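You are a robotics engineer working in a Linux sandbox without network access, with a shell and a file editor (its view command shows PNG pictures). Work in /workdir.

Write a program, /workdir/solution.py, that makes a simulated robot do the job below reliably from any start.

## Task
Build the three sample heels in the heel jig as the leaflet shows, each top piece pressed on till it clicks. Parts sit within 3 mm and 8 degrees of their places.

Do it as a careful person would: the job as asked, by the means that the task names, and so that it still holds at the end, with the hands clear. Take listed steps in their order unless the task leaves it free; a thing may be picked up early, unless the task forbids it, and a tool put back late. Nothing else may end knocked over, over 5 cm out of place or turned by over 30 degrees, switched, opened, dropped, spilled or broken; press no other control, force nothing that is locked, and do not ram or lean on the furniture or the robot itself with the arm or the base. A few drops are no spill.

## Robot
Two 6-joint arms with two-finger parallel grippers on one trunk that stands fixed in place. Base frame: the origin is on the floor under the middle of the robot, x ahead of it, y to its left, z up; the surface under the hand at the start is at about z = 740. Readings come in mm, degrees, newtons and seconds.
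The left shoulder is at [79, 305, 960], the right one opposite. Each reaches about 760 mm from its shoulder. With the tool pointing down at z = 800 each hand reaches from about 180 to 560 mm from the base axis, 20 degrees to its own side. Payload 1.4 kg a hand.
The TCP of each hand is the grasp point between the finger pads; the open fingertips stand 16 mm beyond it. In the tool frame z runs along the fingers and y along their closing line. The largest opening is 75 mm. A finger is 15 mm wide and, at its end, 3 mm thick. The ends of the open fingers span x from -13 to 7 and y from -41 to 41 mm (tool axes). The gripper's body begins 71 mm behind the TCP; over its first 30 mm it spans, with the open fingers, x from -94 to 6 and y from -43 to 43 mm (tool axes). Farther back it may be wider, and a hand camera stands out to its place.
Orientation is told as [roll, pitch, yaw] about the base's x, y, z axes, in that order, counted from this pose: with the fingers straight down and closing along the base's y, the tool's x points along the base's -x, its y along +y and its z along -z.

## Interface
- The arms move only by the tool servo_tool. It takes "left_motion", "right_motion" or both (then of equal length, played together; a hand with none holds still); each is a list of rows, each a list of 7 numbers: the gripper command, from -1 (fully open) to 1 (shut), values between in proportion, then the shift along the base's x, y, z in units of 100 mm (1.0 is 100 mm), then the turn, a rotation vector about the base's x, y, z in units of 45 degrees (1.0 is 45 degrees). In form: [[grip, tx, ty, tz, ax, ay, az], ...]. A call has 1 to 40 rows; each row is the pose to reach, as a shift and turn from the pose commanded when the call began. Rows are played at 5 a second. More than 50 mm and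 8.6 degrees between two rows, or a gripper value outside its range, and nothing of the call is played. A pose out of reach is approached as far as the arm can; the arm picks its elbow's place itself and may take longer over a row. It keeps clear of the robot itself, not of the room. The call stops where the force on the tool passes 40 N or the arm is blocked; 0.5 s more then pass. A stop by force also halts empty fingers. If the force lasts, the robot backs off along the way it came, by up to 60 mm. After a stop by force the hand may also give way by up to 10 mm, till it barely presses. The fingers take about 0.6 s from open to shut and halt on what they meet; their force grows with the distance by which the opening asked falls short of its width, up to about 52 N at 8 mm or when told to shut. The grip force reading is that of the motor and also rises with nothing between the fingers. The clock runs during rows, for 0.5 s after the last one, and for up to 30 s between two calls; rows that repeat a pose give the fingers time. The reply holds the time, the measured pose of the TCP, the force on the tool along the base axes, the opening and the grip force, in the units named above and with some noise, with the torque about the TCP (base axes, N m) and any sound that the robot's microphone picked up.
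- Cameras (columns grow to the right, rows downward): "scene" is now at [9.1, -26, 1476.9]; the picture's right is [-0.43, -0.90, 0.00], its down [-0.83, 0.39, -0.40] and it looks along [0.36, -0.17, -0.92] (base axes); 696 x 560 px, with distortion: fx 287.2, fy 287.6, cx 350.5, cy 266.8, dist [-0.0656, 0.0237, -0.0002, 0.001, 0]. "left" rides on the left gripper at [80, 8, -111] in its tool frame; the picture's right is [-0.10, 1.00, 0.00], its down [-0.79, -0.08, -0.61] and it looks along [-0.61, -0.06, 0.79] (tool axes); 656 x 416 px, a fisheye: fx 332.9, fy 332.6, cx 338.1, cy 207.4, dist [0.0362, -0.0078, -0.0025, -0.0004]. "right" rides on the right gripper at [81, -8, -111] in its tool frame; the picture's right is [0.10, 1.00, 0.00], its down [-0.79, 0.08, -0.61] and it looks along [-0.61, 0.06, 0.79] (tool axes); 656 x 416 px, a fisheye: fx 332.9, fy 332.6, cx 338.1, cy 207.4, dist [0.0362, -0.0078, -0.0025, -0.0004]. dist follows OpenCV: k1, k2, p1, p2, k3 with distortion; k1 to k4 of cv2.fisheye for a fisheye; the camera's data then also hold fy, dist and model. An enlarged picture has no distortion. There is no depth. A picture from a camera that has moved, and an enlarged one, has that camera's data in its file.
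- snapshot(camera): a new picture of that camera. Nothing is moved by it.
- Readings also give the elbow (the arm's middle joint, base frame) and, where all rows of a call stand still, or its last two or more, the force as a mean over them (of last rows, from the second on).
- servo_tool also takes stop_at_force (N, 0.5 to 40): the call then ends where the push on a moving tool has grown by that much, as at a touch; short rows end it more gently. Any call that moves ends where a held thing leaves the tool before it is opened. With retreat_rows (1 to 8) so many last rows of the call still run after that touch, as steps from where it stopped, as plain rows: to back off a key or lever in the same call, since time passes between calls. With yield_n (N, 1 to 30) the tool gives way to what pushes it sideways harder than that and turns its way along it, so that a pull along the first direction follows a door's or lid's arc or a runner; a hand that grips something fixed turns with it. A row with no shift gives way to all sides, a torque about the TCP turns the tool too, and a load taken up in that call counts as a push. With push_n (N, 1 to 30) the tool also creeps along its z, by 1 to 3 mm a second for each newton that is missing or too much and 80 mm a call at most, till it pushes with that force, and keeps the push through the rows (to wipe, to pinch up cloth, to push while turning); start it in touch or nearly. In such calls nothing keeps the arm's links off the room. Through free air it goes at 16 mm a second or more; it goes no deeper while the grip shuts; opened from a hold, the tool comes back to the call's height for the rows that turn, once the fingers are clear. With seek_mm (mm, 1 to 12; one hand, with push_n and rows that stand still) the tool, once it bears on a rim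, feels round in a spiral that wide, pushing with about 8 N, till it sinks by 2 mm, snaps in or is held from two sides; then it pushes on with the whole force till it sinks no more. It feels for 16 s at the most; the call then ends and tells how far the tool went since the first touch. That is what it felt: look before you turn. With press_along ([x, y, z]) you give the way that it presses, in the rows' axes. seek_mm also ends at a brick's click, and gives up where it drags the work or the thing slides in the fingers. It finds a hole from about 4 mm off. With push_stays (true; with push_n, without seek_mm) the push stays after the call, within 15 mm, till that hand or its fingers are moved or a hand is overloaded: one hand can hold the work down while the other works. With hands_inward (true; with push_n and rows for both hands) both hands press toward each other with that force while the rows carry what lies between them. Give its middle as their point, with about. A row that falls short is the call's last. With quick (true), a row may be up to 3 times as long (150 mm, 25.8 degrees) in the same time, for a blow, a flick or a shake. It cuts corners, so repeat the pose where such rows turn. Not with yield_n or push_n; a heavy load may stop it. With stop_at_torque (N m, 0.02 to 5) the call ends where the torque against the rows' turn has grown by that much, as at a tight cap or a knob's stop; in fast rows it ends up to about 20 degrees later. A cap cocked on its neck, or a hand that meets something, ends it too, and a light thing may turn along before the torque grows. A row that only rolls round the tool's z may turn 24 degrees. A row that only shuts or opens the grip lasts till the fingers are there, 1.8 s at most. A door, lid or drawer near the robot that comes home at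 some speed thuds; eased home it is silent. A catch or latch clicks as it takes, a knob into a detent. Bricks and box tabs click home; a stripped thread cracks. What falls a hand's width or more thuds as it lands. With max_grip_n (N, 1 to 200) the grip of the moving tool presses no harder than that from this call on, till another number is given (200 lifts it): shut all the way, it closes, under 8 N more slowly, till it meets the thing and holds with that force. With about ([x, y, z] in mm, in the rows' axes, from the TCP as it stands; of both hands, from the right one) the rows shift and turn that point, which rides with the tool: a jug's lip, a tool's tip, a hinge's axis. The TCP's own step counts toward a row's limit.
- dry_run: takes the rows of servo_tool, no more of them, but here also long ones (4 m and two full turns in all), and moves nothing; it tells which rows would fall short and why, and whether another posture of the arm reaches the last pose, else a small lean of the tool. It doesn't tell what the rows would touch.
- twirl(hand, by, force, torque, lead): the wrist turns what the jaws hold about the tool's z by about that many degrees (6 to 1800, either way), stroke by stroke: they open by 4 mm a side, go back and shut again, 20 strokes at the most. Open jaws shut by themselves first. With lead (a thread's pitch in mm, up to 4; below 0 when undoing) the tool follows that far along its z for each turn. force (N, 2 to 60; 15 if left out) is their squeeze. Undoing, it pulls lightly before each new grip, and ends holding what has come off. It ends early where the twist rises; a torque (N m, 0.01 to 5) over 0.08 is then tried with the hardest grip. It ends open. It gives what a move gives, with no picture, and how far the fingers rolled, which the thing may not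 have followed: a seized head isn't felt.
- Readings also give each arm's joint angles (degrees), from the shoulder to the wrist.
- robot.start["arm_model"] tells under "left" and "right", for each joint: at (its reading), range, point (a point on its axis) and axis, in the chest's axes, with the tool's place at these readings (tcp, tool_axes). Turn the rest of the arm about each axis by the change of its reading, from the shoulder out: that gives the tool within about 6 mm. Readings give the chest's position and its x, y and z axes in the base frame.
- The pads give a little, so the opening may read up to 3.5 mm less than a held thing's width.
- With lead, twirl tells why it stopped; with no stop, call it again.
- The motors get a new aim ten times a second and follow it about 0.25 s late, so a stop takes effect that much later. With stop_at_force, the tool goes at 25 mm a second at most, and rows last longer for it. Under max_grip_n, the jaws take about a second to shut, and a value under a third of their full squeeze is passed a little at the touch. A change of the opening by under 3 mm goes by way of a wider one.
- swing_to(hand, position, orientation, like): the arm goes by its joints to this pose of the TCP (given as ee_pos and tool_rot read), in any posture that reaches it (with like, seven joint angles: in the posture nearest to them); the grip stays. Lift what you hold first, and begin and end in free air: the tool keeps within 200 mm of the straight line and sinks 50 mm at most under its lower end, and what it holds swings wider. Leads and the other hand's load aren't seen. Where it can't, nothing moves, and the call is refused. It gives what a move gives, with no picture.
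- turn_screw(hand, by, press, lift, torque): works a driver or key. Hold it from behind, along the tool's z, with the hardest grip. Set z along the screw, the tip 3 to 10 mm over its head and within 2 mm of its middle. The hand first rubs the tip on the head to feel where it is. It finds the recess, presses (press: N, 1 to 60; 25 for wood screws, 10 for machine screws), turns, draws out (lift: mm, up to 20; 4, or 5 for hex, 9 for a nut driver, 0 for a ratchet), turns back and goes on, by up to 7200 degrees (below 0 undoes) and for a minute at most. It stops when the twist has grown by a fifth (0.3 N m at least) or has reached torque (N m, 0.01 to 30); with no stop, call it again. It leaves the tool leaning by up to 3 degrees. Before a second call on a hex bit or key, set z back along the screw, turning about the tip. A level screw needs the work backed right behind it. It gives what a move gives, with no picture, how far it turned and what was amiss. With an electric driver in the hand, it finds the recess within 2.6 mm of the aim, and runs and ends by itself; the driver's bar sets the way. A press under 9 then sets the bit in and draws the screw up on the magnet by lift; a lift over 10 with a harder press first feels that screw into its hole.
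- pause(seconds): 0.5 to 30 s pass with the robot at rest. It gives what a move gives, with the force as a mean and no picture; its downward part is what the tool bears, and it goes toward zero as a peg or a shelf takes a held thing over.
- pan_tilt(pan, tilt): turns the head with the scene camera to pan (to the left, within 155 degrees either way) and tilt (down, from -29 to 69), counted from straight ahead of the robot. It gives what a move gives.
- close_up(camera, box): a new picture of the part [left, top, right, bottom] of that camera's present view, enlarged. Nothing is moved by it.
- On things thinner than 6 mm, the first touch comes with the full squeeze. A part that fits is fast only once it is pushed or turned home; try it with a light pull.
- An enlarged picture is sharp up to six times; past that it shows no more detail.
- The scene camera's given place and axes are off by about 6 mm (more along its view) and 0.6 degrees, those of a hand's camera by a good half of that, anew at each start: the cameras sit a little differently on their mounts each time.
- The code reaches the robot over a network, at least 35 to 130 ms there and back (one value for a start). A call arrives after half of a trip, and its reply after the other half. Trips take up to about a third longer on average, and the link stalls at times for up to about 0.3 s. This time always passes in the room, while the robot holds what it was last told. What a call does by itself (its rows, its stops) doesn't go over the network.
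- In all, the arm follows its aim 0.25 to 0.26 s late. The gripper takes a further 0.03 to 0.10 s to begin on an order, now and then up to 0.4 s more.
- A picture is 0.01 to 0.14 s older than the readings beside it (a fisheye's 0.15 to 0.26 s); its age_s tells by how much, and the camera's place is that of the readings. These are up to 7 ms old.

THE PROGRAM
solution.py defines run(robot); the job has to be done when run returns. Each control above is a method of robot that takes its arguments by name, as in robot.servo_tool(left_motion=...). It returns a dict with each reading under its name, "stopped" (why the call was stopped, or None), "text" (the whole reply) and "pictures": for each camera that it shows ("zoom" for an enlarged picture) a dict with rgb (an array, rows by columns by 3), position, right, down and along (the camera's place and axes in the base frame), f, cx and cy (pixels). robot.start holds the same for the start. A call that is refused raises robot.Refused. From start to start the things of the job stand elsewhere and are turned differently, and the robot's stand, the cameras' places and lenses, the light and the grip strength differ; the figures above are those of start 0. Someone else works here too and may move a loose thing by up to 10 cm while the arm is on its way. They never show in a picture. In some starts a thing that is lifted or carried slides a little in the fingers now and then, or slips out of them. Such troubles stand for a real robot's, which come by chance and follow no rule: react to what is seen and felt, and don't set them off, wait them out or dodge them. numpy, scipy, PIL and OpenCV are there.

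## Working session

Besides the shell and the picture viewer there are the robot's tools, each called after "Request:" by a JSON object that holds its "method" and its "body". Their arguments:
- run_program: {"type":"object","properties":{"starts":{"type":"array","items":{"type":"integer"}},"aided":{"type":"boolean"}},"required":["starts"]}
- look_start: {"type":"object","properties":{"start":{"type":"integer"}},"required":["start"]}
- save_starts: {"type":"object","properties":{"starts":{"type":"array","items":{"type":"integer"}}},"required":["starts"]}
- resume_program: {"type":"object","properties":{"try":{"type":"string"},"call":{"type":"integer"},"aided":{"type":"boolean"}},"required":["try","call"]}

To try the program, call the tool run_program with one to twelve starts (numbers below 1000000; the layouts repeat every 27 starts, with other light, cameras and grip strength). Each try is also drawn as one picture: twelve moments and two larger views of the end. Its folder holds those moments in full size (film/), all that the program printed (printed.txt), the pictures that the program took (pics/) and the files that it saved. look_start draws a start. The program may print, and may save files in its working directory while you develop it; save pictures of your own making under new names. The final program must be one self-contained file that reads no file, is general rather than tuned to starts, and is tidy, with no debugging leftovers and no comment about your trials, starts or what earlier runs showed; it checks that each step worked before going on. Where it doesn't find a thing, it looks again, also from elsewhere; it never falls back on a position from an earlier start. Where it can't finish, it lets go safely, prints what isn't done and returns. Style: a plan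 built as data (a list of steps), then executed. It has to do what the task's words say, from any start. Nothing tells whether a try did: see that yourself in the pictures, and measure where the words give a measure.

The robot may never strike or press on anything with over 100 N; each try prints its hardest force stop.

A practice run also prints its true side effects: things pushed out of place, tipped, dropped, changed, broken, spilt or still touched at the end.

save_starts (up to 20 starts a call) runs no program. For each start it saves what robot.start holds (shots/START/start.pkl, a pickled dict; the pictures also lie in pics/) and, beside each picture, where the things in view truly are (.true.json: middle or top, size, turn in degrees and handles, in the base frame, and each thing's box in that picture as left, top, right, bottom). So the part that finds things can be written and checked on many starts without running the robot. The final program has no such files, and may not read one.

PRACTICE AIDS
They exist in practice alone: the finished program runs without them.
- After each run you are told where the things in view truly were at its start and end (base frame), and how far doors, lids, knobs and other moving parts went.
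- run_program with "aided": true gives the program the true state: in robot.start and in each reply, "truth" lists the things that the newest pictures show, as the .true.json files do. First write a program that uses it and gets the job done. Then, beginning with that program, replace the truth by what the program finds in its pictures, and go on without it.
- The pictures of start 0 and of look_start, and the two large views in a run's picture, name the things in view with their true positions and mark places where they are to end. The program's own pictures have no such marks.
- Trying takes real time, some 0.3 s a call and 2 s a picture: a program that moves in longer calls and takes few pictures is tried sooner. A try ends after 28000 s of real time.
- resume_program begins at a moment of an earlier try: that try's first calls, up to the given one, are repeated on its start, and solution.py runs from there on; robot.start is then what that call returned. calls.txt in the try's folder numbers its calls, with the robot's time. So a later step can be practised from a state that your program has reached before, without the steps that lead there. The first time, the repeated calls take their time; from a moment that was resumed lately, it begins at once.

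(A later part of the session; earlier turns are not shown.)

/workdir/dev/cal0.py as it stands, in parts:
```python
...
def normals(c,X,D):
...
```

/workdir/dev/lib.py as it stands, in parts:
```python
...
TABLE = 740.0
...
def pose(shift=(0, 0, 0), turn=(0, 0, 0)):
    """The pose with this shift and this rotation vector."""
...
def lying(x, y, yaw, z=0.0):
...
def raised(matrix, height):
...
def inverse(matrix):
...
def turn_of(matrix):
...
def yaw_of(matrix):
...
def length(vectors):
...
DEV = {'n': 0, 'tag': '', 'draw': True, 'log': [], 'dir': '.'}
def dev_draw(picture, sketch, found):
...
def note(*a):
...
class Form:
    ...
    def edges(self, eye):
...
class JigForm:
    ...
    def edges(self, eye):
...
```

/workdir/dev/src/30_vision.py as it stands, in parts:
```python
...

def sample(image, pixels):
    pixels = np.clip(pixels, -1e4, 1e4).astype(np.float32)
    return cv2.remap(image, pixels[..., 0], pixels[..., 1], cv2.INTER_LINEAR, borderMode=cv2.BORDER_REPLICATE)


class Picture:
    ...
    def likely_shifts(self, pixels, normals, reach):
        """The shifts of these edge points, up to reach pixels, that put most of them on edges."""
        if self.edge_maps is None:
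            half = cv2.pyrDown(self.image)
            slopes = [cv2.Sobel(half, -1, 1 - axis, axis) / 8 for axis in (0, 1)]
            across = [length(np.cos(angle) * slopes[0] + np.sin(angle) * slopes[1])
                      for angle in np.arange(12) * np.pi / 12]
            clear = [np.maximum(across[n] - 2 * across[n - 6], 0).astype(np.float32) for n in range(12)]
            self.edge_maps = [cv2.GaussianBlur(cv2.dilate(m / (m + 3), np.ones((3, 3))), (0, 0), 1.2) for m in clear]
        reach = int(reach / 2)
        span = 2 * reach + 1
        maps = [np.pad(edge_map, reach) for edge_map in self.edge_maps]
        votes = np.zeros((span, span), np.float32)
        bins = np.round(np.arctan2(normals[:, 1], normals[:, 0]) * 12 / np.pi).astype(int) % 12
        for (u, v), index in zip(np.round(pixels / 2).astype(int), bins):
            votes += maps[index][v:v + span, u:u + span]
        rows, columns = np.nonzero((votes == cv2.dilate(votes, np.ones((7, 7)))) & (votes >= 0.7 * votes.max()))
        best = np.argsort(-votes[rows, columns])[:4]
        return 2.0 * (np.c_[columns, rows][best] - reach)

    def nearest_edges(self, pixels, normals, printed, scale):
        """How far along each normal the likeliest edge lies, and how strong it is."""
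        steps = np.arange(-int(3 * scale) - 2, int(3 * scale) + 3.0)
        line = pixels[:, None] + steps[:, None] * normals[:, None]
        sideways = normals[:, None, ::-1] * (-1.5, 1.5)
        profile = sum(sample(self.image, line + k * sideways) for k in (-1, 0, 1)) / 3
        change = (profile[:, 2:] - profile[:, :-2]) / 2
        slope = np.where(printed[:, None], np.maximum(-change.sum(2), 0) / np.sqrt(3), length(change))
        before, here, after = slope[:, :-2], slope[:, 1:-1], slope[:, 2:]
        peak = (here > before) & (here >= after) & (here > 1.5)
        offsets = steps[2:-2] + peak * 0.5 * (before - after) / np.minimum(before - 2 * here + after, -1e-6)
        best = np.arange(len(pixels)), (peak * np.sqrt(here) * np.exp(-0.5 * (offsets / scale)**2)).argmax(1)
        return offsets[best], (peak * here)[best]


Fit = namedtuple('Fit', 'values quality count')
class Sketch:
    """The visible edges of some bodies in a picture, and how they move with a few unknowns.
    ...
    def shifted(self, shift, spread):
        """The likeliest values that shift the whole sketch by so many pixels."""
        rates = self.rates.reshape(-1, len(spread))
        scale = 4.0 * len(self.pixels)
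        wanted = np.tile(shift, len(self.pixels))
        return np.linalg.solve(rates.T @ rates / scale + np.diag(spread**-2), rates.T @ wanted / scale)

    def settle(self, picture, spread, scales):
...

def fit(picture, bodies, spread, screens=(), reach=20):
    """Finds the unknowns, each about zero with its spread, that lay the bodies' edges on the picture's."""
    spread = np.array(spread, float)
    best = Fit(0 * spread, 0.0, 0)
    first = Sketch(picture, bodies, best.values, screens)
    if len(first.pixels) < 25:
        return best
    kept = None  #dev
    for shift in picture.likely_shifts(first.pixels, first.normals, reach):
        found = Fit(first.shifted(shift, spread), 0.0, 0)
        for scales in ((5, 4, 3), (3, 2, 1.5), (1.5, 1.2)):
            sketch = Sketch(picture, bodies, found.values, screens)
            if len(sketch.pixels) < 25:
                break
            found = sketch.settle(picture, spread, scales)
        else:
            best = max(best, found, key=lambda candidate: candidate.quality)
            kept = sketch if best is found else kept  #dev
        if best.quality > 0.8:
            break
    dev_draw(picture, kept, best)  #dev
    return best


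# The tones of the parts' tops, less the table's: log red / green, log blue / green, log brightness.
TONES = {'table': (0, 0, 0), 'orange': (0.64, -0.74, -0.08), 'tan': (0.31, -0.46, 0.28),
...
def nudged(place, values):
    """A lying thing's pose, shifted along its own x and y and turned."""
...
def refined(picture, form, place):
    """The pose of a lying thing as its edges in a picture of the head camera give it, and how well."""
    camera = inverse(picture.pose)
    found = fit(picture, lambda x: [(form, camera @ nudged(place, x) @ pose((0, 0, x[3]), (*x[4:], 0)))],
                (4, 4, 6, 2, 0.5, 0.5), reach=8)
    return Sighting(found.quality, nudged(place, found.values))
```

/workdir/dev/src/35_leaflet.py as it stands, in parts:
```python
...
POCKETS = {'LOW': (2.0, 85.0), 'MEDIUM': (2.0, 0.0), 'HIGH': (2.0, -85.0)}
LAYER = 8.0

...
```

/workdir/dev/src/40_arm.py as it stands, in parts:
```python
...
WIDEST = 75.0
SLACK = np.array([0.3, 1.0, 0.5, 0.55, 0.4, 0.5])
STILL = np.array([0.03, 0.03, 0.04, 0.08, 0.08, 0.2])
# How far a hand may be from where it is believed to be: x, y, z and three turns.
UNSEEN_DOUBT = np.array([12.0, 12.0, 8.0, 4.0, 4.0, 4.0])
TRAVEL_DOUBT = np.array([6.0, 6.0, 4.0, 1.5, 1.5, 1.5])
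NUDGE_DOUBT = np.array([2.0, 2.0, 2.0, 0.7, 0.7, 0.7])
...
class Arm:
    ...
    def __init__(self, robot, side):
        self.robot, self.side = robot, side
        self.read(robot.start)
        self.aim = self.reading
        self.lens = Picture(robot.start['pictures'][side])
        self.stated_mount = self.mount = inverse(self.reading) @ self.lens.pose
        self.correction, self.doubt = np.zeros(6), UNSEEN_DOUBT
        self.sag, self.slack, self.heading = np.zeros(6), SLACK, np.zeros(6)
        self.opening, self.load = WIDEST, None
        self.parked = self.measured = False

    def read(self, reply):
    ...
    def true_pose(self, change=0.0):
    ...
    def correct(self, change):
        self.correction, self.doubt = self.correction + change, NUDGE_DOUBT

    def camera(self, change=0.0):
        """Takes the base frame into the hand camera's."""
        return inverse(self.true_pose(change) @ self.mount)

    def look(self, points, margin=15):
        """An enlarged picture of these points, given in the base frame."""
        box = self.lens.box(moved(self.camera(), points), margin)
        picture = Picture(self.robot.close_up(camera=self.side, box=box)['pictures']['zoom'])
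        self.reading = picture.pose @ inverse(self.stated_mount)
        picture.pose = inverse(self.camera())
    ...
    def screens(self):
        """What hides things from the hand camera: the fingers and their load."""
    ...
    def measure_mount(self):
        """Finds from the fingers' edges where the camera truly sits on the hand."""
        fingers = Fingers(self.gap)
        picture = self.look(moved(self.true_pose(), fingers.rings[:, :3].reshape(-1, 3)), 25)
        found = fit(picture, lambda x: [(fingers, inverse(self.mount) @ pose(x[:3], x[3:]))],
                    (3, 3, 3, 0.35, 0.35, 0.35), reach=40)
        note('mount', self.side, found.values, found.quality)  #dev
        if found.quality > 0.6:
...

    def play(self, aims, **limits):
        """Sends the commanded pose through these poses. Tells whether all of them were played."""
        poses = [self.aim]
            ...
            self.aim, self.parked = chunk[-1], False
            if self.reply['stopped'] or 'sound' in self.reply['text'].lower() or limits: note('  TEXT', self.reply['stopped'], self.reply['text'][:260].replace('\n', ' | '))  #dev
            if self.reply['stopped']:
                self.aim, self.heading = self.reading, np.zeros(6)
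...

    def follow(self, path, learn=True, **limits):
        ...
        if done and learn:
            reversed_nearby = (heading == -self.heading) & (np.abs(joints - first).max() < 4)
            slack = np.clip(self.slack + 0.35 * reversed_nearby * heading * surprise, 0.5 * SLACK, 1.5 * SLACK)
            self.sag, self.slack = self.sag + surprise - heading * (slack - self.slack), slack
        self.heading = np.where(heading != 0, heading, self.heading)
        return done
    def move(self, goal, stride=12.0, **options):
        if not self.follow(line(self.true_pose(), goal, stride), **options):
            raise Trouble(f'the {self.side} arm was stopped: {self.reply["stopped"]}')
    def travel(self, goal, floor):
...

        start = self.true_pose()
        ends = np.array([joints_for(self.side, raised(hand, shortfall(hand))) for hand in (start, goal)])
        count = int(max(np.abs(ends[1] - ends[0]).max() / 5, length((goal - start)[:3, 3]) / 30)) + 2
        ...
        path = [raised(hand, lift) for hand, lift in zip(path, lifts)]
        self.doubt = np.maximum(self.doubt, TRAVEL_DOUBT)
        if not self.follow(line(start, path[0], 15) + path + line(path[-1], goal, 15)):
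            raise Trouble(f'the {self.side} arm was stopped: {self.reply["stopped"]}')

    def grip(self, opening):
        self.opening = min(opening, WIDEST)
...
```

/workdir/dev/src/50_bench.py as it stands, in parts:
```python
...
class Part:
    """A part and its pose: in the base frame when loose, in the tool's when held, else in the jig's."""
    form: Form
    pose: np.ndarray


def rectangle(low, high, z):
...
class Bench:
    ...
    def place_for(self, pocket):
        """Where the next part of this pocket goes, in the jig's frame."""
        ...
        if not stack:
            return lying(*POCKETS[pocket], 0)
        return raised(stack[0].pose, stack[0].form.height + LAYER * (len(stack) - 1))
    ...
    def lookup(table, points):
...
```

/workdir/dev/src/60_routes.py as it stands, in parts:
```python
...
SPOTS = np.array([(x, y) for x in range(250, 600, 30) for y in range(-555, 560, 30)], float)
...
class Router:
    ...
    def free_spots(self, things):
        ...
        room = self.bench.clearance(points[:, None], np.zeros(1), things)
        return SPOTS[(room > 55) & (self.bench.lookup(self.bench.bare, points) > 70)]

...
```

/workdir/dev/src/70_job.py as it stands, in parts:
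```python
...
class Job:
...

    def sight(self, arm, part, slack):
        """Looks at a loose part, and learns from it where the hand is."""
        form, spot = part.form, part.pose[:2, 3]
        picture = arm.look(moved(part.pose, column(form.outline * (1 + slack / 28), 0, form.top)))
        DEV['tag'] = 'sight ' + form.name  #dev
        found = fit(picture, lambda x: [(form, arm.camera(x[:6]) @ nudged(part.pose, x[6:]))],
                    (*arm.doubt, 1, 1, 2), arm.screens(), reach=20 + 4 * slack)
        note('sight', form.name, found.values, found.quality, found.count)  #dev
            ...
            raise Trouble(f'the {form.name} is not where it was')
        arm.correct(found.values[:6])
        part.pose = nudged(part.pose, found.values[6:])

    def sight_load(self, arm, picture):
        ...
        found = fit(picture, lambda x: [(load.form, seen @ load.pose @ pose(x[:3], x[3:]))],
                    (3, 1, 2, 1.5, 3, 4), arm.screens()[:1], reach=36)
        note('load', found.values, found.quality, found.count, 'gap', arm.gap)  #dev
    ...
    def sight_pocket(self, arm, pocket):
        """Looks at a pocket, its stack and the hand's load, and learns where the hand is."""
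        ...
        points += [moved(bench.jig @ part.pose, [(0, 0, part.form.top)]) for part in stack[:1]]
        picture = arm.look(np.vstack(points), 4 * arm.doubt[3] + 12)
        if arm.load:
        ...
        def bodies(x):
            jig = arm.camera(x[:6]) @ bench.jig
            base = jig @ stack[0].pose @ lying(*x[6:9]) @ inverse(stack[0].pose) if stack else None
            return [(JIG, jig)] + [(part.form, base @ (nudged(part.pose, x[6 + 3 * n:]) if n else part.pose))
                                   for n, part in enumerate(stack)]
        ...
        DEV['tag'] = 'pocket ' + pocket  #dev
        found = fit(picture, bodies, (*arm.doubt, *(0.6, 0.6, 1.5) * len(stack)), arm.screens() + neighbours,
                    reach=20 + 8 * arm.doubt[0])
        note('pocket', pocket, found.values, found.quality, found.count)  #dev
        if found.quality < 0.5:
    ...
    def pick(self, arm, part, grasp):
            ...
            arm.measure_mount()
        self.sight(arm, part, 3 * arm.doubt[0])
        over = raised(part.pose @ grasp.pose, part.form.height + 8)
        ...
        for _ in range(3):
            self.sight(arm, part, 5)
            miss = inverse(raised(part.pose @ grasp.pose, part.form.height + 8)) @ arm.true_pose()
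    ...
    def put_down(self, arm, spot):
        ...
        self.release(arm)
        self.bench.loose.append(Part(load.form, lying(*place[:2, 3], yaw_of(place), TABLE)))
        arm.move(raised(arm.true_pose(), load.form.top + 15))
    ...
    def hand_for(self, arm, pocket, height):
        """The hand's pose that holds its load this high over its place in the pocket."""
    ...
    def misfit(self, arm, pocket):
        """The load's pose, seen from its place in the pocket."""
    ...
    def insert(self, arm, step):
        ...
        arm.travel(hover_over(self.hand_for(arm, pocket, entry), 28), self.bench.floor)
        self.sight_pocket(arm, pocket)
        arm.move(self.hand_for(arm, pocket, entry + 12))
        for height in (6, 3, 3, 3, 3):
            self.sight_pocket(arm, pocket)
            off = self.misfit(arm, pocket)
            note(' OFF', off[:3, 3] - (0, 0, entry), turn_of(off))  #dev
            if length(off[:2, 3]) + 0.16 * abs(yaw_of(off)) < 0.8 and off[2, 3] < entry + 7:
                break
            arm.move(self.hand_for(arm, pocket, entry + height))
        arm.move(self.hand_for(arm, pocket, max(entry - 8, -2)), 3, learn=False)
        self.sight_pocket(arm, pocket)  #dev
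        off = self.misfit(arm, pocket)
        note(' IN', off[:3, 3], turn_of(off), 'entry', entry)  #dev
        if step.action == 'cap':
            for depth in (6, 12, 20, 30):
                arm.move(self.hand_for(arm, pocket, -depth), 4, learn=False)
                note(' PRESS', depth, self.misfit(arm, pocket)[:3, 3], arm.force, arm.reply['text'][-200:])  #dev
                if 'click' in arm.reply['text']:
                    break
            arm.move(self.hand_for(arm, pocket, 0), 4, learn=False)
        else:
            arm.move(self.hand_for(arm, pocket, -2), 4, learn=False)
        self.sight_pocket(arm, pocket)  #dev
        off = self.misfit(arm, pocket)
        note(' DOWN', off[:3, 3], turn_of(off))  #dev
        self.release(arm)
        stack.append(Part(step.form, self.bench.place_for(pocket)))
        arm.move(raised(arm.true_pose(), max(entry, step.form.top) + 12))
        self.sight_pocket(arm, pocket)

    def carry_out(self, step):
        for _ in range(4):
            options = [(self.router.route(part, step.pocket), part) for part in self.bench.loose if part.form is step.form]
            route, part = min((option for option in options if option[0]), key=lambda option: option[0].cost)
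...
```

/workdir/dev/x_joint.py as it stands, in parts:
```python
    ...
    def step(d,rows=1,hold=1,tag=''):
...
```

```bash
cd /workdir/dev; cat > ed.py <<'E'
def sub(f,*pairs):
    f='/workdir/dev/src/'+f; t=open(f).read()
    for a,b in zip(pairs[::2],pairs[1::2]):
        assert t.count(a)>=1,(f,a); t=t.replace(a,b)
    open(f,'w').write(t)
def between(f,a,b,new):
    f='/workdir/dev/src/'+f; t=open(f).read(); i=t.index(a); j=t.index(b,i) if b else len(t)
    open(f,'w').write(t[:i]+new+t[j:])
E
python3 - <<'E'
from ed import *
import re
sub('30_vision.py','def fit(picture, bodies, spread, screens=(), reach=20):','def fit(picture, bodies, spread, screens=()):',
"    kept = None  #dev\n","    kept = None  #dev\n    reach = min(8 + 3 * length(first.rates.mean(0) * spread).max(), 220)\n",", reach=8)",")")
sub('40_arm.py','SLACK = np.array([0.3, 1.0, 0.5, 0.55, 0.4, 0.5])','SLACK = np.array([0.25, 1.0, 0.2, 0.33, 0.3, 0.43])',
'[6.0, 6.0, 4.0, 1.5, 1.5, 1.5]','[9.0, 9.0, 4.0, 1.5, 1.5, 1.5]',', reach=40)',')',
"self.correction, self.doubt = np.zeros(6), UNSEEN_DOUBT","self.correction, self.doubt, self.memory = np.zeros(6), UNSEEN_DOUBT, []",
"""self.correction + change, NUDGE_DOUBT
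""","""self.correction + change, NUDGE_DOUBT
        self.memory.append((self.true_pose(), self.correction))

    def recall(self, goal):
        \"\"\"Takes up the correction that was found at poses like this one.\"\"\"
        if self.memory:
            unlike = np.array([length((goal - hand)[:3, 3]) / 150 + length(turn_of(goal @ inverse(hand))) / 60
                               for hand, _ in self.memory])
            self.correction = np.average([found for _, found in self.memory], 0, (unlike + 0.2)**-4)
        self.doubt = np.maximum(self.doubt, TRAVEL_DOUBT)
""","        self.doubt = np.maximum(self.doubt, TRAVEL_DOUBT)\n        if not self.follow","        if not self.follow",
"        start = self.true_pose()\n","        self.recall(goal)\n        start = self.true_pose()\n")
between('40_arm.py',"            reversed_nearby =","        self.heading = np.where","""            nearby = np.abs(joints - first).max() < 6
            reversal = nearby & (heading == -self.heading)
            self.slack = np.clip(self.slack + 0.2 * reversal * heading * surprise, 0.5 * SLACK, 1.6 * SLACK)
            self.sag = self.sag + surprise * (0.35 if nearby else 0.6)
""")
sub('70_job.py',', reach=20 + 4 * slack)',')',', reach=36)',')',""",
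                    reach=20 + 8 * arm.doubt[0])""",')',
"lying(*x[6:9]) @ inverse","lying(*x[7:10], x[6]) @ inverse","x[6 + 3 * n:]","x[7 + 3 * n:]","(*arm.doubt, *(0.6","(*arm.doubt, 0.7, *(0.6",
"4 * arm.doubt[3] + 12)","4 * arm.doubt[0] + 6)","for height in (6, 3, 3, 3, 3):","for height in (5, 3, 3):","< 0.8 and off","< 1.0 and off",
"        arm.correct(found.values[:6])\n        DEV","        arm.correct(found.values[:6])\n        if stack: note('  stack', *[np.r_[p.pose[:3, 3], yaw_of(p.pose)] for p in stack])  #dev\n        DEV")
sub('50_bench.py',"lying(*POCKETS[pocket], 0)","lying(*POCKETS[pocket], 0, POCKET_FLOOR)")
sub('35_leaflet.py',"LAYER = 8.0","POCKET_FLOOR, LAYER = 1.5, 8.0")
sub('60_routes.py',"SPOTS[(room > 55)","SPOTS[(room > 68)")
E
python3 build.py
```

```text
1216 lines
```

Request:
{"method": "run_program", "body": {"starts": [3]}}

```text
start 3: the program ran to its end; ended at 177 s after 100 calls; force stops 0; side effects: none; picture: runs/010_start3/film.png
truly, at the start (base frame, mm): low heel seat middle [290.0, -108.0, 758.0], turned 61.0 degrees; large lift middle [374.0, 334.0, 744.0], turned 122.0 degrees; middling lift middle [539.0, 103.0, 744.0], turned -34.0 degrees; medium heel seat middle [384.0, -483.0, 762.0], turned -67.0 degrees; large lift middle [595.0, -174.0, 744.0], turned -156.0 degrees; middling lift middle [374.0, 108.0, 744.0], turned 89.0 degrees; small lift middle [321.0, -9.0, 744.0], turned -99.0 degrees; high heel seat middle [366.0, -337.0, 766.0], turned -31.0 degrees; large lift middle [263.0, 169.0, 744.0], turned -77.0 degrees; middling lift middle [341.0, -231.0, 744.0], turned 64.0 degrees; small lift middle [574.0, -292.0, 744.0], turned -3.0 degrees; tiny lift middle [485.0, 229.0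, 744.0], turned -14.0 degrees; top piece middle [263.0, -467.0, 744.0], turned -150.0 degrees; top piece middle [285.0, -310.0, 744.0], turned 169.0 degrees; top piece middle [603.0, -7.0, 744.0], turned -162.0 degrees
truly, at the end (base frame, mm): low heel seat middle [473.0, -5.0, 766.0], turned -90.0 degrees; large lift middle [326.0, -73.0, 744.0], turned 1.0 degrees; middling lift middle [539.0, 103.0, 744.0], turned -34.0 degrees; medium heel seat middle [474.0, -90.0, 773.0], turned -90.0 degrees; large lift middle [595.0, -174.0, 744.0], turned -156.0 degrees; middling lift middle [374.0, 108.0, 744.0], turned 89.0 degrees; small lift middle [321.0, -9.0, 744.0], turned -99.0 degrees; high heel seat middle [473.0, -175.0, 774.0], turned -90.0 degrees; large lift middle [263.0, 169.0, 744.0], turned -77.0 degrees; middling lift middle [341.0, -231.0, 744.0], turned 64.0 degrees; small lift middle [574.0, -292.0, 744.0], turned -3.0 degrees; tiny lift middle [485.0, 229.0, 744.0], turned -14.0 degrees; top piece middle [263.0, -467.0, 744.0], turned -150.0 degrees; top piece middle [285.0, -310.0, 744.0], turned 169.0 degrees; top piece middle [603.0, -7.0, 744.0], turned -162.0 degrees
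[]
the large lift is not where it was
```

```bash
cd /workdir/runs/010_start3; grep -E 'STEP|OFF|IN |DOWN|PRESS|TEXT' notes.txt | cut -c1-150 | tail -70; tail -4 notes.txt | cut -c1-200
```

```text
[7] == STEP low heel seat LOW right (0, 10) [ 294.44 -112.05] False 23.64
[12]  OFF [ 0.13 -0.13  9.83] [0.33 0.23 0.04]
[13]  OFF [ 2.67 -0.84  6.28] [-0.22 -0.02  0.09]
[14]  OFF [-1.37 -2.37  0.55] [ 0.01  0.04 -0.44]
[15]  IN [ 2.04 -0.26  4.36] [ 0.01 -0.42  0.19] entry 5.00
[16]  DOWN [ 2.09 -0.18  4.31] [ 0.03 -0.45  0.22]
[17] == STEP medium heel seat MEDIUM right (0, 10) [ 376.86 -483.09] False 0.00
[21]  OFF [-5.24  0.42  9.85] [-0.34  0.79  0.02]
[22]  OFF [ 1.05 -1.53  4.28] [ 0.11 -0.38 -0.38]
[23]  OFF [-2.55 -2.57  0.81] [-0.04  0.75  0.07]
[24]  IN [ 3.66 -0.45  4.53] [ 0.2  -0.67 -0.14] entry 5.00
[25]  DOWN [ 3.69 -0.36  4.49] [ 0.15 -0.66 -0.19]
[26] == STEP high heel seat HIGH right (0, 10) [ 361.67 -341.38] False 0.00
[30]  OFF [-3.65  2.06 11.02] [-0.07  0.8   0.03]
[31]  OFF [0.58 1.25 6.03] [ 0.02 -0.38 -0.1 ]
[32]  OFF [-0.46  0.21  2.15] [-0.08  0.18  0.28]
[33]  IN [ 0.24  0.08 -0.02] [-0.15  0.49  0.23] entry 5.00
[34]  DOWN [0.3  0.1  0.14] [-0.12  0.01  0.12]
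[35] == STEP large lift LOW left (180, 10) [373.45 328.54] [ 310. -105.] 26.23
[39] == STEP large lift LOW right (0, 18) [ 311.2  -107.45] False 1.23
[39] == STEP large lift LOW right (0, 18) [ 311.2  -107.45] False 1.23
[39]   move [0.32 1.74 4.32] [ 0.76 -0.52  0.28] F [2.1 2.1 0.4] sur [-0.23  0.63  0.45 -0.18  0.2   0.06] dq [123.83 -47.64  35.76  21.18   5.2  -25.54]
[39]   move [-0.86 -2.08 -2.28] [-0.24  0.43 -0.35] F [ 0.9 -0.4  0.8] sur [ 0.24 -0.32 -0.16  0.02 -0.02 -0.11] dq [100.73  14.75  14.83 -39.06  16.37 -48.18]
[40] sight large lift [-17.5  -15.11 -12.09  -3.88   3.54  -0.35   0.18  -0.22   0.68] 0.56 123
```

```bash
cd /workdir/runs/010_start3; sed -n '/^\[19\]/,/^\[26\] ==/p' notes.txt | cut -c1-170; python3 ../../dev/sheet.py 4 480 fit013.jpg fit014.jpg fit016.jpg fit017.jpg fit025.jpg fit026.jpg fit035.jpg fit040.jpg
```

```text
[19] sight medium heel seat [ 1.65  1.14  1.09 -0.63  0.35 -0.02 -0.49 -0.1   0.03] 0.87 169
[19]   move [-0.76  0.88 -1.92] [0.1  0.21 0.2 ] F [-1.8  0.7  0.9] sur [-0.07 -0.25 -0.12  0.12  0.01  0.13] dq [-0.47  2.27  2.26 -5.22  0.46 -0.48]
[19]   move [0.34 0.28 1.28] [ 0.   -0.05  0.16] F [ 1.3 -0.8 -1.7] sur [-0.05  0.19  0.04 -0.21 -0.   -0.  ] dq [-0.07 -0.25 -0.12  0.12  0.    0.  ]
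[19]   move [ 1.24 -0.32  0.18] [-0.19 -0.35  0.19] F [0.5 1.3 0.3] sur [-0.04  0.09 -0.14  0.42 -0.    0.  ] dq [-0.05  0.19  0.04 -0.21  0.    0.  ]
[19]   grip 0 54.60 55.50
[19]   move [-0.96  0.43 -1.22] [-0.26  0.17  0.17] F [0.1 0.2 1.3] sur [-0.16 -0.21  0.1  -0.15  0.16  0.03] dq [ 57.28  11.79 -32.69  18.43 -12.55  79.51]
[20] load [ 0.56 -0.    0.15 -0.41  0.43 -0.04] 0.89 148 gap 54.60
[20] pocket MEDIUM [-0.43  1.77  1.25 -0.02 -0.34 -0.09  0.  ] 0.99 192
[20]   move [-4.06 -1.44 -2.53] [-0.32  0.69 -0.23] F [-4.4 -1.6  0.1] sur [-0.06 -0.   -0.59 -0.2   0.04 -0.3 ] dq [-0.89  2.52 -0.53 -2.51  0.46 -0.84]
[21] load [-0.04  0.04  0.06  0.11  0.01  0.05] 0.86 148 gap 54.60
[21] pocket MEDIUM [-1.01  1.97 -0.17 -0.1   0.15  0.16  0.  ] 0.93 88
[21]  OFF [-5.24  0.42  9.85] [-0.34  0.79  0.02]
[21]   move [ 0.59 -1.37 -0.85] [ 0.04 -0.2  -0.14] F [ 1.4  0.7 -0.6] sur [ 0.16  0.12 -0.44  0.52  0.    0.04] dq [-0.32  0.58  0.16 -1.62  0.   -0.31]
[22] load [ 0.22  0.04 -0.22 -0.   -0.18 -0.18] 0.90 148 gap 54.60
[22] pocket MEDIUM [ 0.22 -0.26  0.05  0.01 -0.06 -0.    0.  ] 0.97 85
[22]  OFF [ 1.05 -1.53  4.28] [ 0.11 -0.38 -0.38]
[22]   move [-2.85 -0.99 -2.72] [-0.22  0.57  0.01] F [-4.3 -1.8 -0.3] sur [-0.03 -0.18 -0.32 -0.12 -0.05  0.  ] dq [ 0.21  0.47 -0.57  0.48  0.09  0.  ]
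[23] load [-0.22 -0.03  0.24  0.02  0.16  0.19] 0.87 147 gap 54.60
[23] pocket MEDIUM [ 0.6  -1.48 -0.13  0.08 -0.01 -0.08  0.  ] 0.98 82
[23]  OFF [-2.55 -2.57  0.81] [-0.04  0.75  0.07]
[23]   move [ 1.   -0.81 -0.01] [ 0.07 -0.04 -0.12] F [ 0.3  0.4 -2.4] sur [ 0.16 -0.06  0.1   0.02 -0.05  0.03] dq [ 0.25 -0.17 -0.21 -0.3  -0.34  0.27]
[23]   move [2.6  0.29 5.89] [ 0.16 -0.64 -0.1 ] F [-1.8 -1.2  3.1] sur [ 0.07  0.66  0.2  -0.21  0.   -0.  ] dq [ 0.16  0.96  0.69 -1.58  0.    0.  ]
[24] load [ 0.08 -0.04 -0.09 -0.08 -0.02  0.05] 0.87 148 gap 54.60
[24] pocket MEDIUM [ 0.36 -0.68  0.47  0.06 -0.08 -0.07  0.  ] 1.00 83
[24]  IN [ 3.66 -0.45  4.53] [ 0.2  -0.67 -0.14] entry 5.00
[24]   move [3.03 0.21 6.18] [ 0.17 -0.6  -0.12] F [-1.5 -1.   4. ] sur [ 0.11  0.59  0.4  -0.37  0.11 -0.  ] dq [ 0.21  0.7   0.27 -0.27  0.09  0.  ]
[25] load [-0.01  0.03 -0.03  0.02 -0.03 -0.1 ] 0.89 148 gap 54.60
[25] pocket MEDIUM [ 0.37 -0.63  0.02 -0.08  0.01  0.05  0.  ] 0.98 84
[25]  DOWN [ 3.69 -0.36  4.49] [ 0.15 -0.66 -0.19]
[25]   grip 68.60 68.80 0.10
[25]   move [1.3 0.8 2.2] [ 0.39 -0.3   0.08] F [ 0.  -0.9 -1.1] sur [ 0.    0.22  0.09  0.13 -0.    0.  ] dq [ 0.   -4.74 -4.91  9.65  0.    0.  ]
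[26] pocket MEDIUM [-0.72  0.91 -1.85  0.37  0.07  0.43  0.23 -0.05  0.06  0.33] 0.70 268
[26]   stack [1.95 0.06 1.73 0.33]
[26] == STEP high heel seat HIGH right (0, 10) [ 361.67 -341.38] False 0.00
```

View /tmp/s.png

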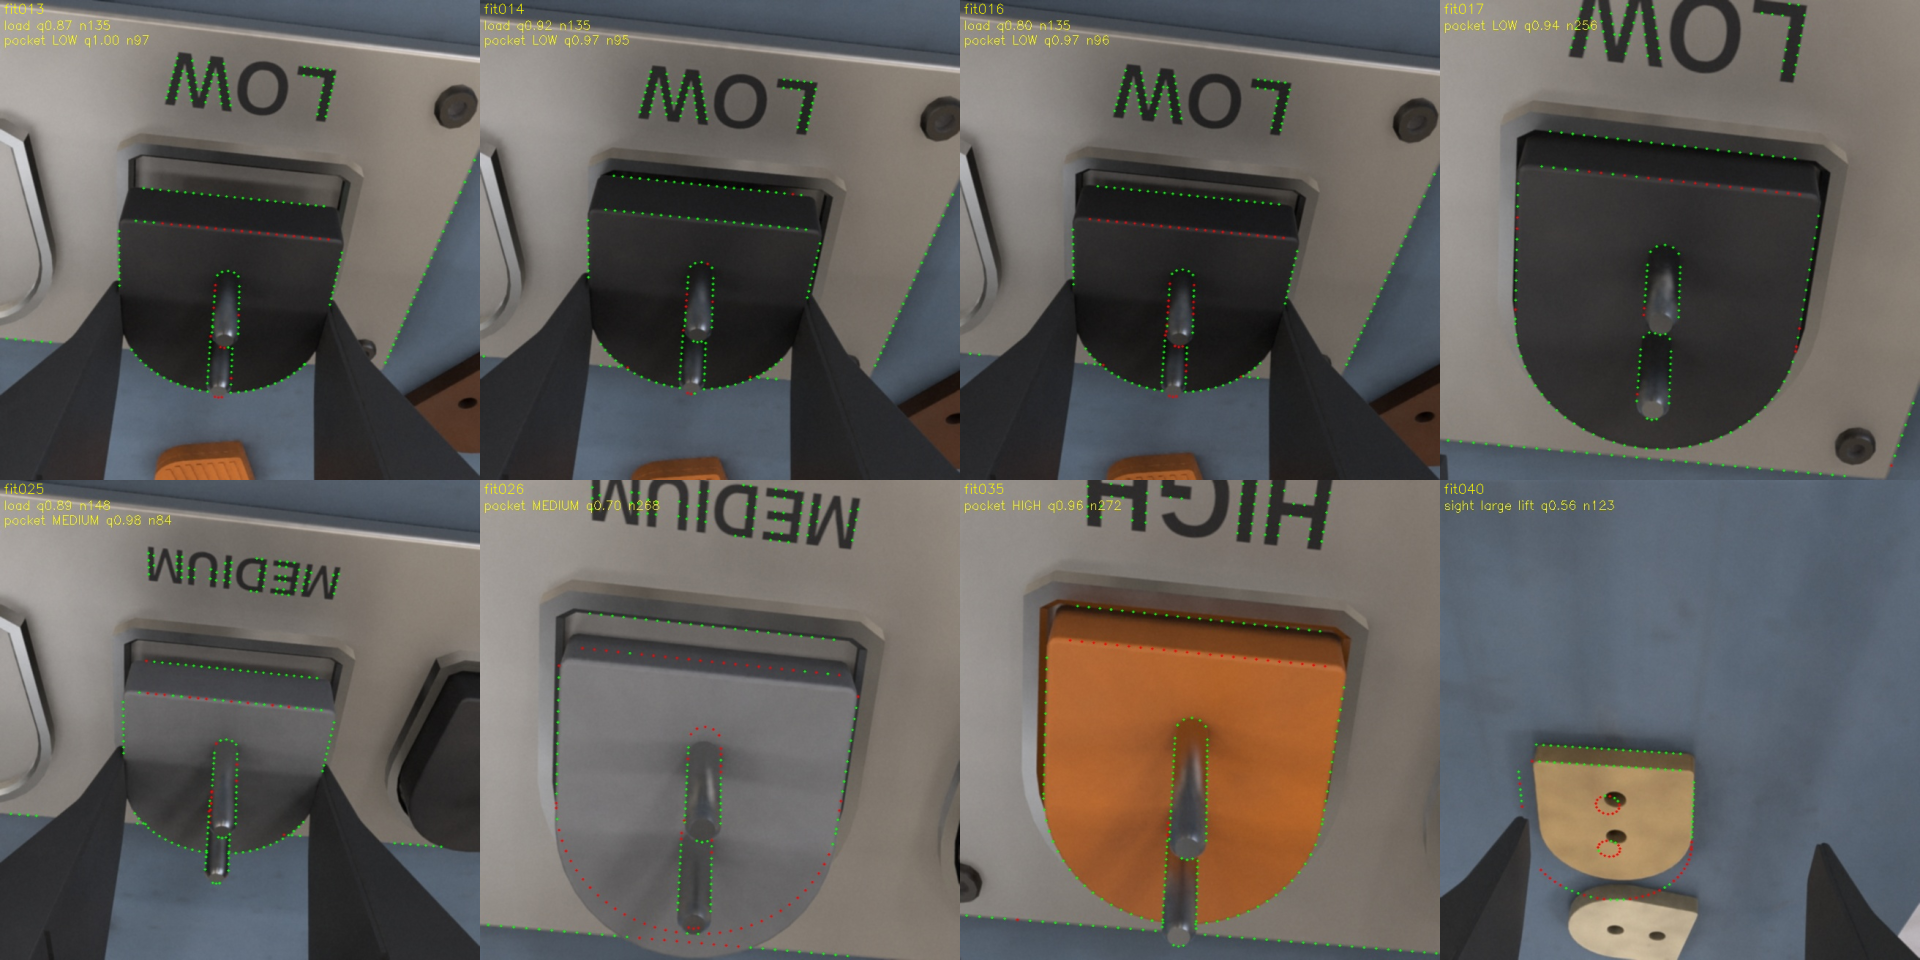

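```bash
cd /workdir/runs/010_start3; sed -n '/^\[35\] ==/,/^\[39\] ==/p' notes.txt | cut -c1-190; grep -E 'mount|part|jig' notes.txt | cut -c1-90; cd ../../dev; python3 cal7.py 2>&1 | tail -42 | cut -c1-250
```

```text
[35] == STEP large lift LOW left (180, 10) [373.45 328.54] [ 310. -105.] 26.23
[35]   move [ 1.26 -2.57  4.06] [-0.82 -0.03  0.15] F [ 2.2 -2.2  0.4] sur [-0.22  0.25  0.77 -0.25  0.31 -0.05] dq [-82.35 -38.    27.68  21.02   2.55 -22.46]
[35]   move [-0.77 -0.34 -3.15] [-0.18  0.48  0.06] F [0.8 0.3 0.5] sur [-0.03 -0.68  0.06  0.13  0.13  0.05] dq [-61.44  15.86  11.3  -35.51   4.32 -32.55]
[36] mount left [-0.23 -0.07  1.22 -0.03 -0.07  0.04] 1.00
[37] sight large lift [-6.64 -8.82  0.51  1.14  2.77  1.13 -0.07 -0.03 -0.31] 1.00 136
[37]   move [-2.19  0.64 -2.24] [ 0.14  0.38 -0.27] F [0.9 0.1 0.8] sur [-0.04 -0.27 -0.27  0.21 -0.15 -0.35] dq [  2.66   6.01   2.08 -11.57  -1.76   3.86]
[38] sight large lift [ 0.13 -2.09 -0.64 -0.05  0.2  -0.05 -0.24 -0.46  0.12] 0.96 134
[38]   move [-0.63 -0.26  0.32] [-0.14  0.33 -0.3 ] F [ 0.  -0.4  3. ] sur [-0.   -0.06  0.24 -0.51  0.21 -0.  ] dq [ 0.44  2.27  0.61 -3.45 -0.15  0.  ]
[38]   grip 0 50.80 55.50
[38]   move [-2.   -1.78 -0.27] [-0.07 -0.1  -0.42] F [-1.7  3.7  1.1] sur [ 0.35 -0.   -0.07  0.18 -0.03 -0.08] dq [-65.04  20.57 -47.04  27.36  -8.94  56.03]
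[39] load [-0.69  0.02  0.16 -0.08  0.25 -0.16] 0.94 108 gap 50.80
[39]   move [-1.82  3.44 -2.15] [0.49 0.36 0.21] F [-2.1  4.3  0.5] sur [-0.05  0.06 -0.63 -0.02 -0.06  0.15] dq [-0.27  3.88 -1.23 -2.49  0.13 -0.81]
[39]   move [ 1.08 -2.36 10.25] [-0.3  -0.15  0.5 ] F [-2.7  3.9  4.2] sur [ 0.03  0.87  0.   -1.4  -0.    0.  ] dq [-0.04  1.58  0.   -2.15  0.    0.  ]
[39]   grip 64.80 64.80 0.10
[39]   move [-0.7  0.4  0.3] [ 0.1  -0.09 -0.18] F [ 0.2  1.6 -1.1] sur [ 0.    0.16 -0.23  0.03 -0.   -0.  ] dq [ 0.   -2.28 -1.32  3.6   0.    0.  ]
[39] == STEP large lift LOW right (0, 18) [ 311.2  -107.45] False 1.23
[1] jig [467.06 -92.11] 0.11 1.00
[7] part middling lift [375.26 104.53] 178.51 0.89
[7] part middling lift [531.25  96.38] 55.87 0.89
[7] part middling lift [ 342.78 -231.96] 153.72 0.89
[7] part tiny lift [478.83 220.69] 76.54 0.88
[7] part large lift [ 587.66 -169.37] -65.33 0.87
[7] part large lift [255.9  163.35] 13.52 0.86
[7] part small lift [ 570.24 -294.6 ] 87.17 0.86
[7] part grey top piece [ 284.61 -306.13] -101.23 0.86
[7] part black top piece [ 260.85 -461.84] -60.20 0.83
[7] part high heel seat [ 361.67 -341.38] 59.42 0.81
[7] part large lift [373.45 328.54] -148.24 0.80
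[7] part low heel seat [ 294.44 -112.05] 150.64 0.78
[7] part small lift [314.7  -10.39] -8.44 0.77
[7] part orange top piece [595.05  -6.95] -71.42 0.74
[7] part medium heel seat [ 376.86 -483.09] 22.60 0.72
[8] mount right [-1.49 -2.74  9.93  0.02  0.12  0.12] 1.00
[36] mount left [-0.23 -0.07  1.22 -0.03 -0.07  0.04] 1.00
right [ 0.24  3.   -4.83  5.11 -1.19 -3.06  3.24 -0.08  2.4 ]
[[ -0.3   2.    0.    0.3   0.1   0.4]
 [ -6.4   4.   -0.4   0.3   0.4   0.5]
 [ -6.2   4.8  -1.4   0.2   0.5   0.6]
 [  0.6  -9.    1.5  -0.5  -0.1   0.1]
 [ -5.3 -12.3  -0.   -0.4  -0.2  -0.2]
 [ -0.3  -6.2  -0.9  -0.2  -0.3   0.8]
 [  0.7  -1.9   0.6  -0.2  -0.9  -0.3]
 [  0.4  -2.1  -0.7  -0.2  -0.4  -0.2]
 [ -2.5   2.4  -1.2   0.1  -0.4  -0.1]
 [ -3.3   2.9  -0.3   0.4  -0.1   0.6]
 [ -1.9   3.6  -1.    0.   -0.3  -0.3]
 [ -2.7   0.5  -1.5   0.2  -0.    0.5]
 [ -1.8   1.5   0.5  -0.1  -0.1   0.2]
 [  1.3  -1.7   0.   -0.    0.   -0.2]
 [  1.6  -1.7  -0.2  -0.   -0.   -0.2]
 [ -0.5   2.9  -0.1   0.3  -0.1   0.2]
 [ -1.3   0.1   0.4   0.4  -0.1  -0.1]
 [ -1.4   0.    0.3   0.4   0.   -0.1]
 [  0.3  -2.    1.6   0.1   0.1  -0.1]
 [  0.4  -2.    1.7   0.1   0.1  -0.2]]
tcp err [[3.0, -4.0, 2.0], [1.0, -5.0, 3.0], [-1.0, -4.0, -6.0], [-2.0, -5.0, -6.0], [-2.0, -5.0, -6.0], [-1.0, -4.0, -5.0], [-3.0, -4.0, -1.0]]
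left [ 0.91  0.31  0.43 -0.89 -1.48  1.53 -0.02 -6.92  1.03]
[[-1.2 -2.1  0.8 -0.2  0.6  0.1]
 [ 0.2  1.8 -0.7 -0.3  0.2 -0.3]
 [ 0.1  2.8 -0.5  0.3 -0.3  0.5]
 [-0.2  3.6 -1.2  0.4  0.1  0.6]
 [-0.6 -0.2 -0.5  0.1 -0.1  0.3]
 [ 0.3 -1.7 -0.5 -0.5 -0.3 -0.9]
 [ 0.  -0.2  0.5 -0.4 -0.1  0.1]
 [-0.5 -1.2  0.5  0.2 -0.   0.4]
 [-0.5 -1.3  0.5  0.1  0.3 -0.2]
 [ 0.5 -2.   1.3  0.2  0.4 -0. ]]
tcp err [[1.0, 1.0, -3.0], [2.0, 4.0, -4.0], [3.0, 3.0, -5.0], [3.0, 4.0, -5.0]]
```

```bash
cd /workdir/dev; python3 - <<'E'
from ed import *
between('30_vision.py','        reach = int(reach / 2)\n','    def nearest_edges','''        reach = int(reach / 2)
        span = 2 * reach + 1
        votes = np.zeros((span, span), np.float32)
        bins = np.round(np.arctan2(normals[:, 1], normals[:, 0]) * 12 / np.pi).astype(int) % 12
        for (u, v), index in zip(np.round(pixels / 2).astype(int) + WIDEST_SHIFT // 2 - reach, bins):
            votes += self.edge_maps[index][v:v + span, u:u + span]
        rows, columns = np.nonzero((votes == cv2.dilate(votes, np.ones((7, 7)))) & (votes >= 0.7 * votes.max()))
        return [(votes[row, column], 2.0 * (np.array([column, row]) - reach)) for row, column in zip(rows, columns)]

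''')
sub('30_vision.py',"            self.edge_maps = [cv2.GaussianBlur(cv2.dilate(m / (m + 3), np.ones((3, 3))), (0, 0), 1.2) for m in clear]\n",
"""            soft = [cv2.GaussianBlur(cv2.dilate(m / (m + 3), np.ones((3, 3))), (0, 0), 1.2) for m in clear]
            self.edge_maps = [np.pad(edge_map, WIDEST_SHIFT // 2) for edge_map in soft]
""",'"""The shifts of these edge points, up to reach pixels, that put most of them on edges."""','"""The shifts, up to reach pixels, that put many of these points on edges, each with its votes."""',
"def sample(image","WIDEST_SHIFT, FEWEST_POINTS, SEED_SPACING = 90, 25, 16.0\n\n\ndef sample(image",
"        return np.linalg.solve(rates.T @ rates / scale","        return self.values + np.linalg.solve(rates.T @ rates / scale")
between('30_vision.py','def fit(picture','# The tones','''def fit(picture, bodies, spread, screens=()):
    """Finds the unknowns, each about zero with its spread, that lay the bodies' edges on the picture's.

    The first two unknowns are shifts; where they are very unsure, a grid of them is searched.
    """
    spread = np.array(spread, float)
    local = np.r_[np.minimum(spread[:2], SEED_SPACING / 4), spread[2:]]
    seeds = int(np.round((3 * spread[0]) / SEED_SPACING)) if spread[0] > local[0] else 0
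    guesses = []
    for seed in np.ndindex(2 * seeds + 1, 2 * seeds + 1):
        sketch = Sketch(picture, bodies, np.r_[SEED_SPACING * (np.array(seed) - seeds), 0 * spread[2:]], screens)
        if len(sketch.pixels) >= FEWEST_POINTS:
            reach = min(8 + 3 * length(sketch.rates.mean(0) * local).max(), WIDEST_SHIFT)
            guesses += [(votes, sketch, shift) for votes, shift in picture.likely_shifts(sketch.pixels, sketch.normals, reach)]
    best = Fit(0 * spread, 0.0, 0)
    kept = None  #dev
    for _, sketch, shift in sorted(guesses, key=lambda guess: -guess[0])[:6]:
        found = Fit(sketch.shifted(shift, local), 0.0, 0)
        for scales in ((5, 4, 3), (3, 2, 1.5), (1.5, 1.2)):
            sketch = Sketch(picture, bodies, found.values, screens)
            if len(sketch.pixels) < FEWEST_POINTS:
                break
            found = sketch.settle(picture, spread, scales)
        else:
            best = max(best, found, key=lambda candidate: candidate.quality)
            kept = sketch if best is found else kept  #dev
        if best.quality > 0.85:
            break
    dev_draw(picture, kept, best)  #dev
    return best


''')
sub('40_arm.py','[12.0, 12.0, 8.0, 4.0, 4.0, 4.0]','[14.0, 14.0, 8.0, 4.0, 4.0, 4.0]',
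'''            self.correction = np.average([found for _, found in self.memory], 0, (unlike + 0.2)**-4)
        self.doubt = np.maximum(self.doubt, TRAVEL_DOUBT)
''','''            self.correction = np.average([found for _, found in self.memory], 0, (unlike + 0.2)**-4)
            self.doubt = np.minimum(TRAVEL_DOUBT * (1 + unlike.min()), FAR_DOUBT)
''','TRAVEL_DOUBT = np.array([9.0, 9.0, 4.0, 1.5, 1.5, 1.5])','FAR_DOUBT = np.array([14.0, 14.0, 6.0, 2.0, 2.0, 2.0])\nTRAVEL_DOUBT = np.array([5.0, 5.0, 3.0, 1.0, 1.0, 1.0])',
"    def grip(self","""    def press(self, force, rows=5, **options):
        \"\"\"Pushes straight down with this force.\"\"\"
        before = self.reading  #dev
        self.play([self.aim] * rows, push_n=force, press_along=[0, 0, -1], **options)
        note('  press', force, options, (self.reading - before)[:3, 3], turn_of(self.reading @ inverse(before)), 'F', self.force, 't', self.reply['t'])  #dev
        self.aim, self.heading = self.reading, np.zeros(6)

    def grip(self""","self.reply['text'][:260].replace('\\n', ' | ')","self.reply['text'].split('left_ee_pos')[0][:500].replace('\\n', ' | ') + ' ... ' + self.reply['text'].split('head pan')[-1][:300].replace('\\n', ' | ')")
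sub('50_bench.py',"    pose: np.ndarray\n","    pose: np.ndarray\n    doubt: float = 1.0\n")
sub('60_routes.py',"        return SPOTS[(room > 68) & (self.bench.lookup(self.bench.bare, points) > 70)]","""        room = np.minimum(room, self.bench.lookup(self.bench.bare, points))
        return SPOTS[room > min(90, np.sort(room)[-25])]""")
sub('70_job.py',"def sight(self, arm, part, slack):","def sight(self, arm, part):","        form, spot = part.form, part.pose[:2, 3]\n","        form, doubt = part.form, np.hypot(arm.doubt[0], part.doubt)\n",
"(1 + slack / 28)","(1 + doubt / 10)","""arm.camera(x[:6]) @ nudged(part.pose, x[6:]))],
                    (*arm.doubt, 1, 1, 2), arm.screens())""","""arm.camera(x[:6]) @ part.pose @ lying(0, 0, x[6]))],
                    (doubt, doubt, *arm.doubt[2:], 1.5 + 0.2 * part.doubt), arm.screens())""",
"""        arm.correct(found.values[:6])
        part.pose = nudged(part.pose, found.values[6:])
""","""        shift = np.r_[found.values[:2] * (part.doubt / doubt)**2, 0]
        arm.correct(found.values[:6] - np.r_[shift, 0, 0, 0])
        part.pose, part.doubt = pose(-shift) @ part.pose @ lying(0, 0, found.values[6]), 1.0
""","self.sight(arm, part, 3 * arm.doubt[0])","self.sight(arm, part)","self.sight(arm, part, 5)","self.sight(arm, part)",
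"yaw_of(place), TABLE)))","yaw_of(place), TABLE), arm.doubt[0]))")
between('70_job.py',"        for height in (5, 3, 3):","    def carry_out","""        self.sight_pocket(arm, pocket)
        DEV['k'] = DEV.get('k', 0) + 1
        d = 2.5 * np.array([np.cos(DEV['k'] * 2.4), np.sin(DEV['k'] * 2.4), 0])
        arm.move(pose(d) @ self.hand_for(arm, pocket, entry + 2))
        for attempt in range(3):
            self.sight_pocket(arm, pocket)
            off = self.misfit(arm, pocket)
            note(' OFF', off[:3, 3] - (0, 0, entry), turn_of(off))  #dev
            arm.press(20 if step.action == 'cap' else 8, seek_mm=5)
            arm.doubt = NUDGE_DOUBT * 1.5
            self.sight_pocket(arm, pocket)
            off = self.misfit(arm, pocket)
            note(' IN', off[:3, 3], turn_of(off), 'entry', entry)  #dev
            if off[2, 3] < 1.5:
                break
            if off[2, 3] < entry - 3 and step.action != 'cap':
                arm.move(self.hand_for(arm, pocket, -2), 4, learn=False)
                break
            if step.action == 'cap' and off[2, 3] < entry - 1:
                arm.press(30)
                break
            arm.move(self.hand_for(arm, pocket, entry + 8))
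            self.sight_pocket(arm, pocket)
            arm.move(self.hand_for(arm, pocket, entry + 2))
        arm.grip(arm.gap + 14)
        self.sight_pocket(arm, pocket)  #dev
        off = self.misfit(arm, pocket)
        note(' DOWN', off[:3, 3], turn_of(off))  #dev
        arm.load = None
        stack.append(Part(step.form, self.bench.place_for(pocket)))
        arm.move(raised(arm.true_pose(), max(entry, step.form.top) + 12))

""")
E
python3 build.py
```

```text
1240 lines
```

Request:
{"method": "run_program", "body": {"starts": [3]}}

```text
start 3: the program ran to its end; ended at 200 s after 75 calls; force stops 1, the hardest at 40 N; side effects: none; picture: runs/011_start3/film.png
truly, at the start (base frame, mm): low heel seat middle [290.0, -108.0, 758.0], turned 61.0 degrees; large lift middle [374.0, 334.0, 744.0], turned 122.0 degrees; middling lift middle [539.0, 103.0, 744.0], turned -34.0 degrees; medium heel seat middle [384.0, -483.0, 762.0], turned -67.0 degrees; large lift middle [595.0, -174.0, 744.0], turned -156.0 degrees; middling lift middle [374.0, 108.0, 744.0], turned 89.0 degrees; small lift middle [321.0, -9.0, 744.0], turned -99.0 degrees; high heel seat middle [366.0, -337.0, 766.0], turned -31.0 degrees; large lift middle [263.0, 169.0, 744.0], turned -77.0 degrees; middling lift middle [341.0, -231.0, 744.0], turned 64.0 degrees; small lift middle [574.0, -292.0, 744.0], turned -3.0 degrees; tiny lift middle [485.0, 229.0, 744.0], turned -14.0 degrees; top piece middle [263.0, -467.0, 744.0], turned -150.0 degrees; top piece middle [285.0, -310.0, 744.0], turned 169.0 degrees; top piece middle [603.0, -7.0, 744.0], turned -162.0 degrees
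truly, at the end (base frame, mm): low heel seat middle [473.0, -5.0, 766.0], turned -91.0 degrees; large lift middle [374.0, 334.0, 744.0], turned 122.0 degrees; middling lift middle [539.0, 103.0, 744.0], turned -34.0 degrees; medium heel seat middle [470.0, -88.0, 774.0], turned -90.0 degrees; large lift middle [595.0, -174.0, 744.0], turned -156.0 degrees; middling lift middle [374.0, 108.0, 744.0], turned 89.0 degrees; small lift middle [321.0, -9.0, 744.0], turned -99.0 degrees; high heel seat middle [366.0, -337.0, 766.0], turned -31.0 degrees; large lift middle [263.0, 169.0, 744.0], turned -77.0 degrees; middling lift middle [341.0, -231.0, 744.0], turned 64.0 degrees; small lift middle [574.0, -292.0, 744.0], turned -3.0 degrees; tiny lift middle [485.0, 229.0, 744.0], turned -14.0 degrees; top piece middle [263.0, -467.0, 744.0], turned -150.0 degrees; top piece middle [285.0, -310.0, 744.0], turned 169.0 degrees; top piece middle [603.0, -7.0, 744.0], turned -162.0 degrees; leaflet middle [769.0, -55.0, 873.0], turned -91.0 degrees
[]
the medium heel seat is not in the fingers as it should be
```

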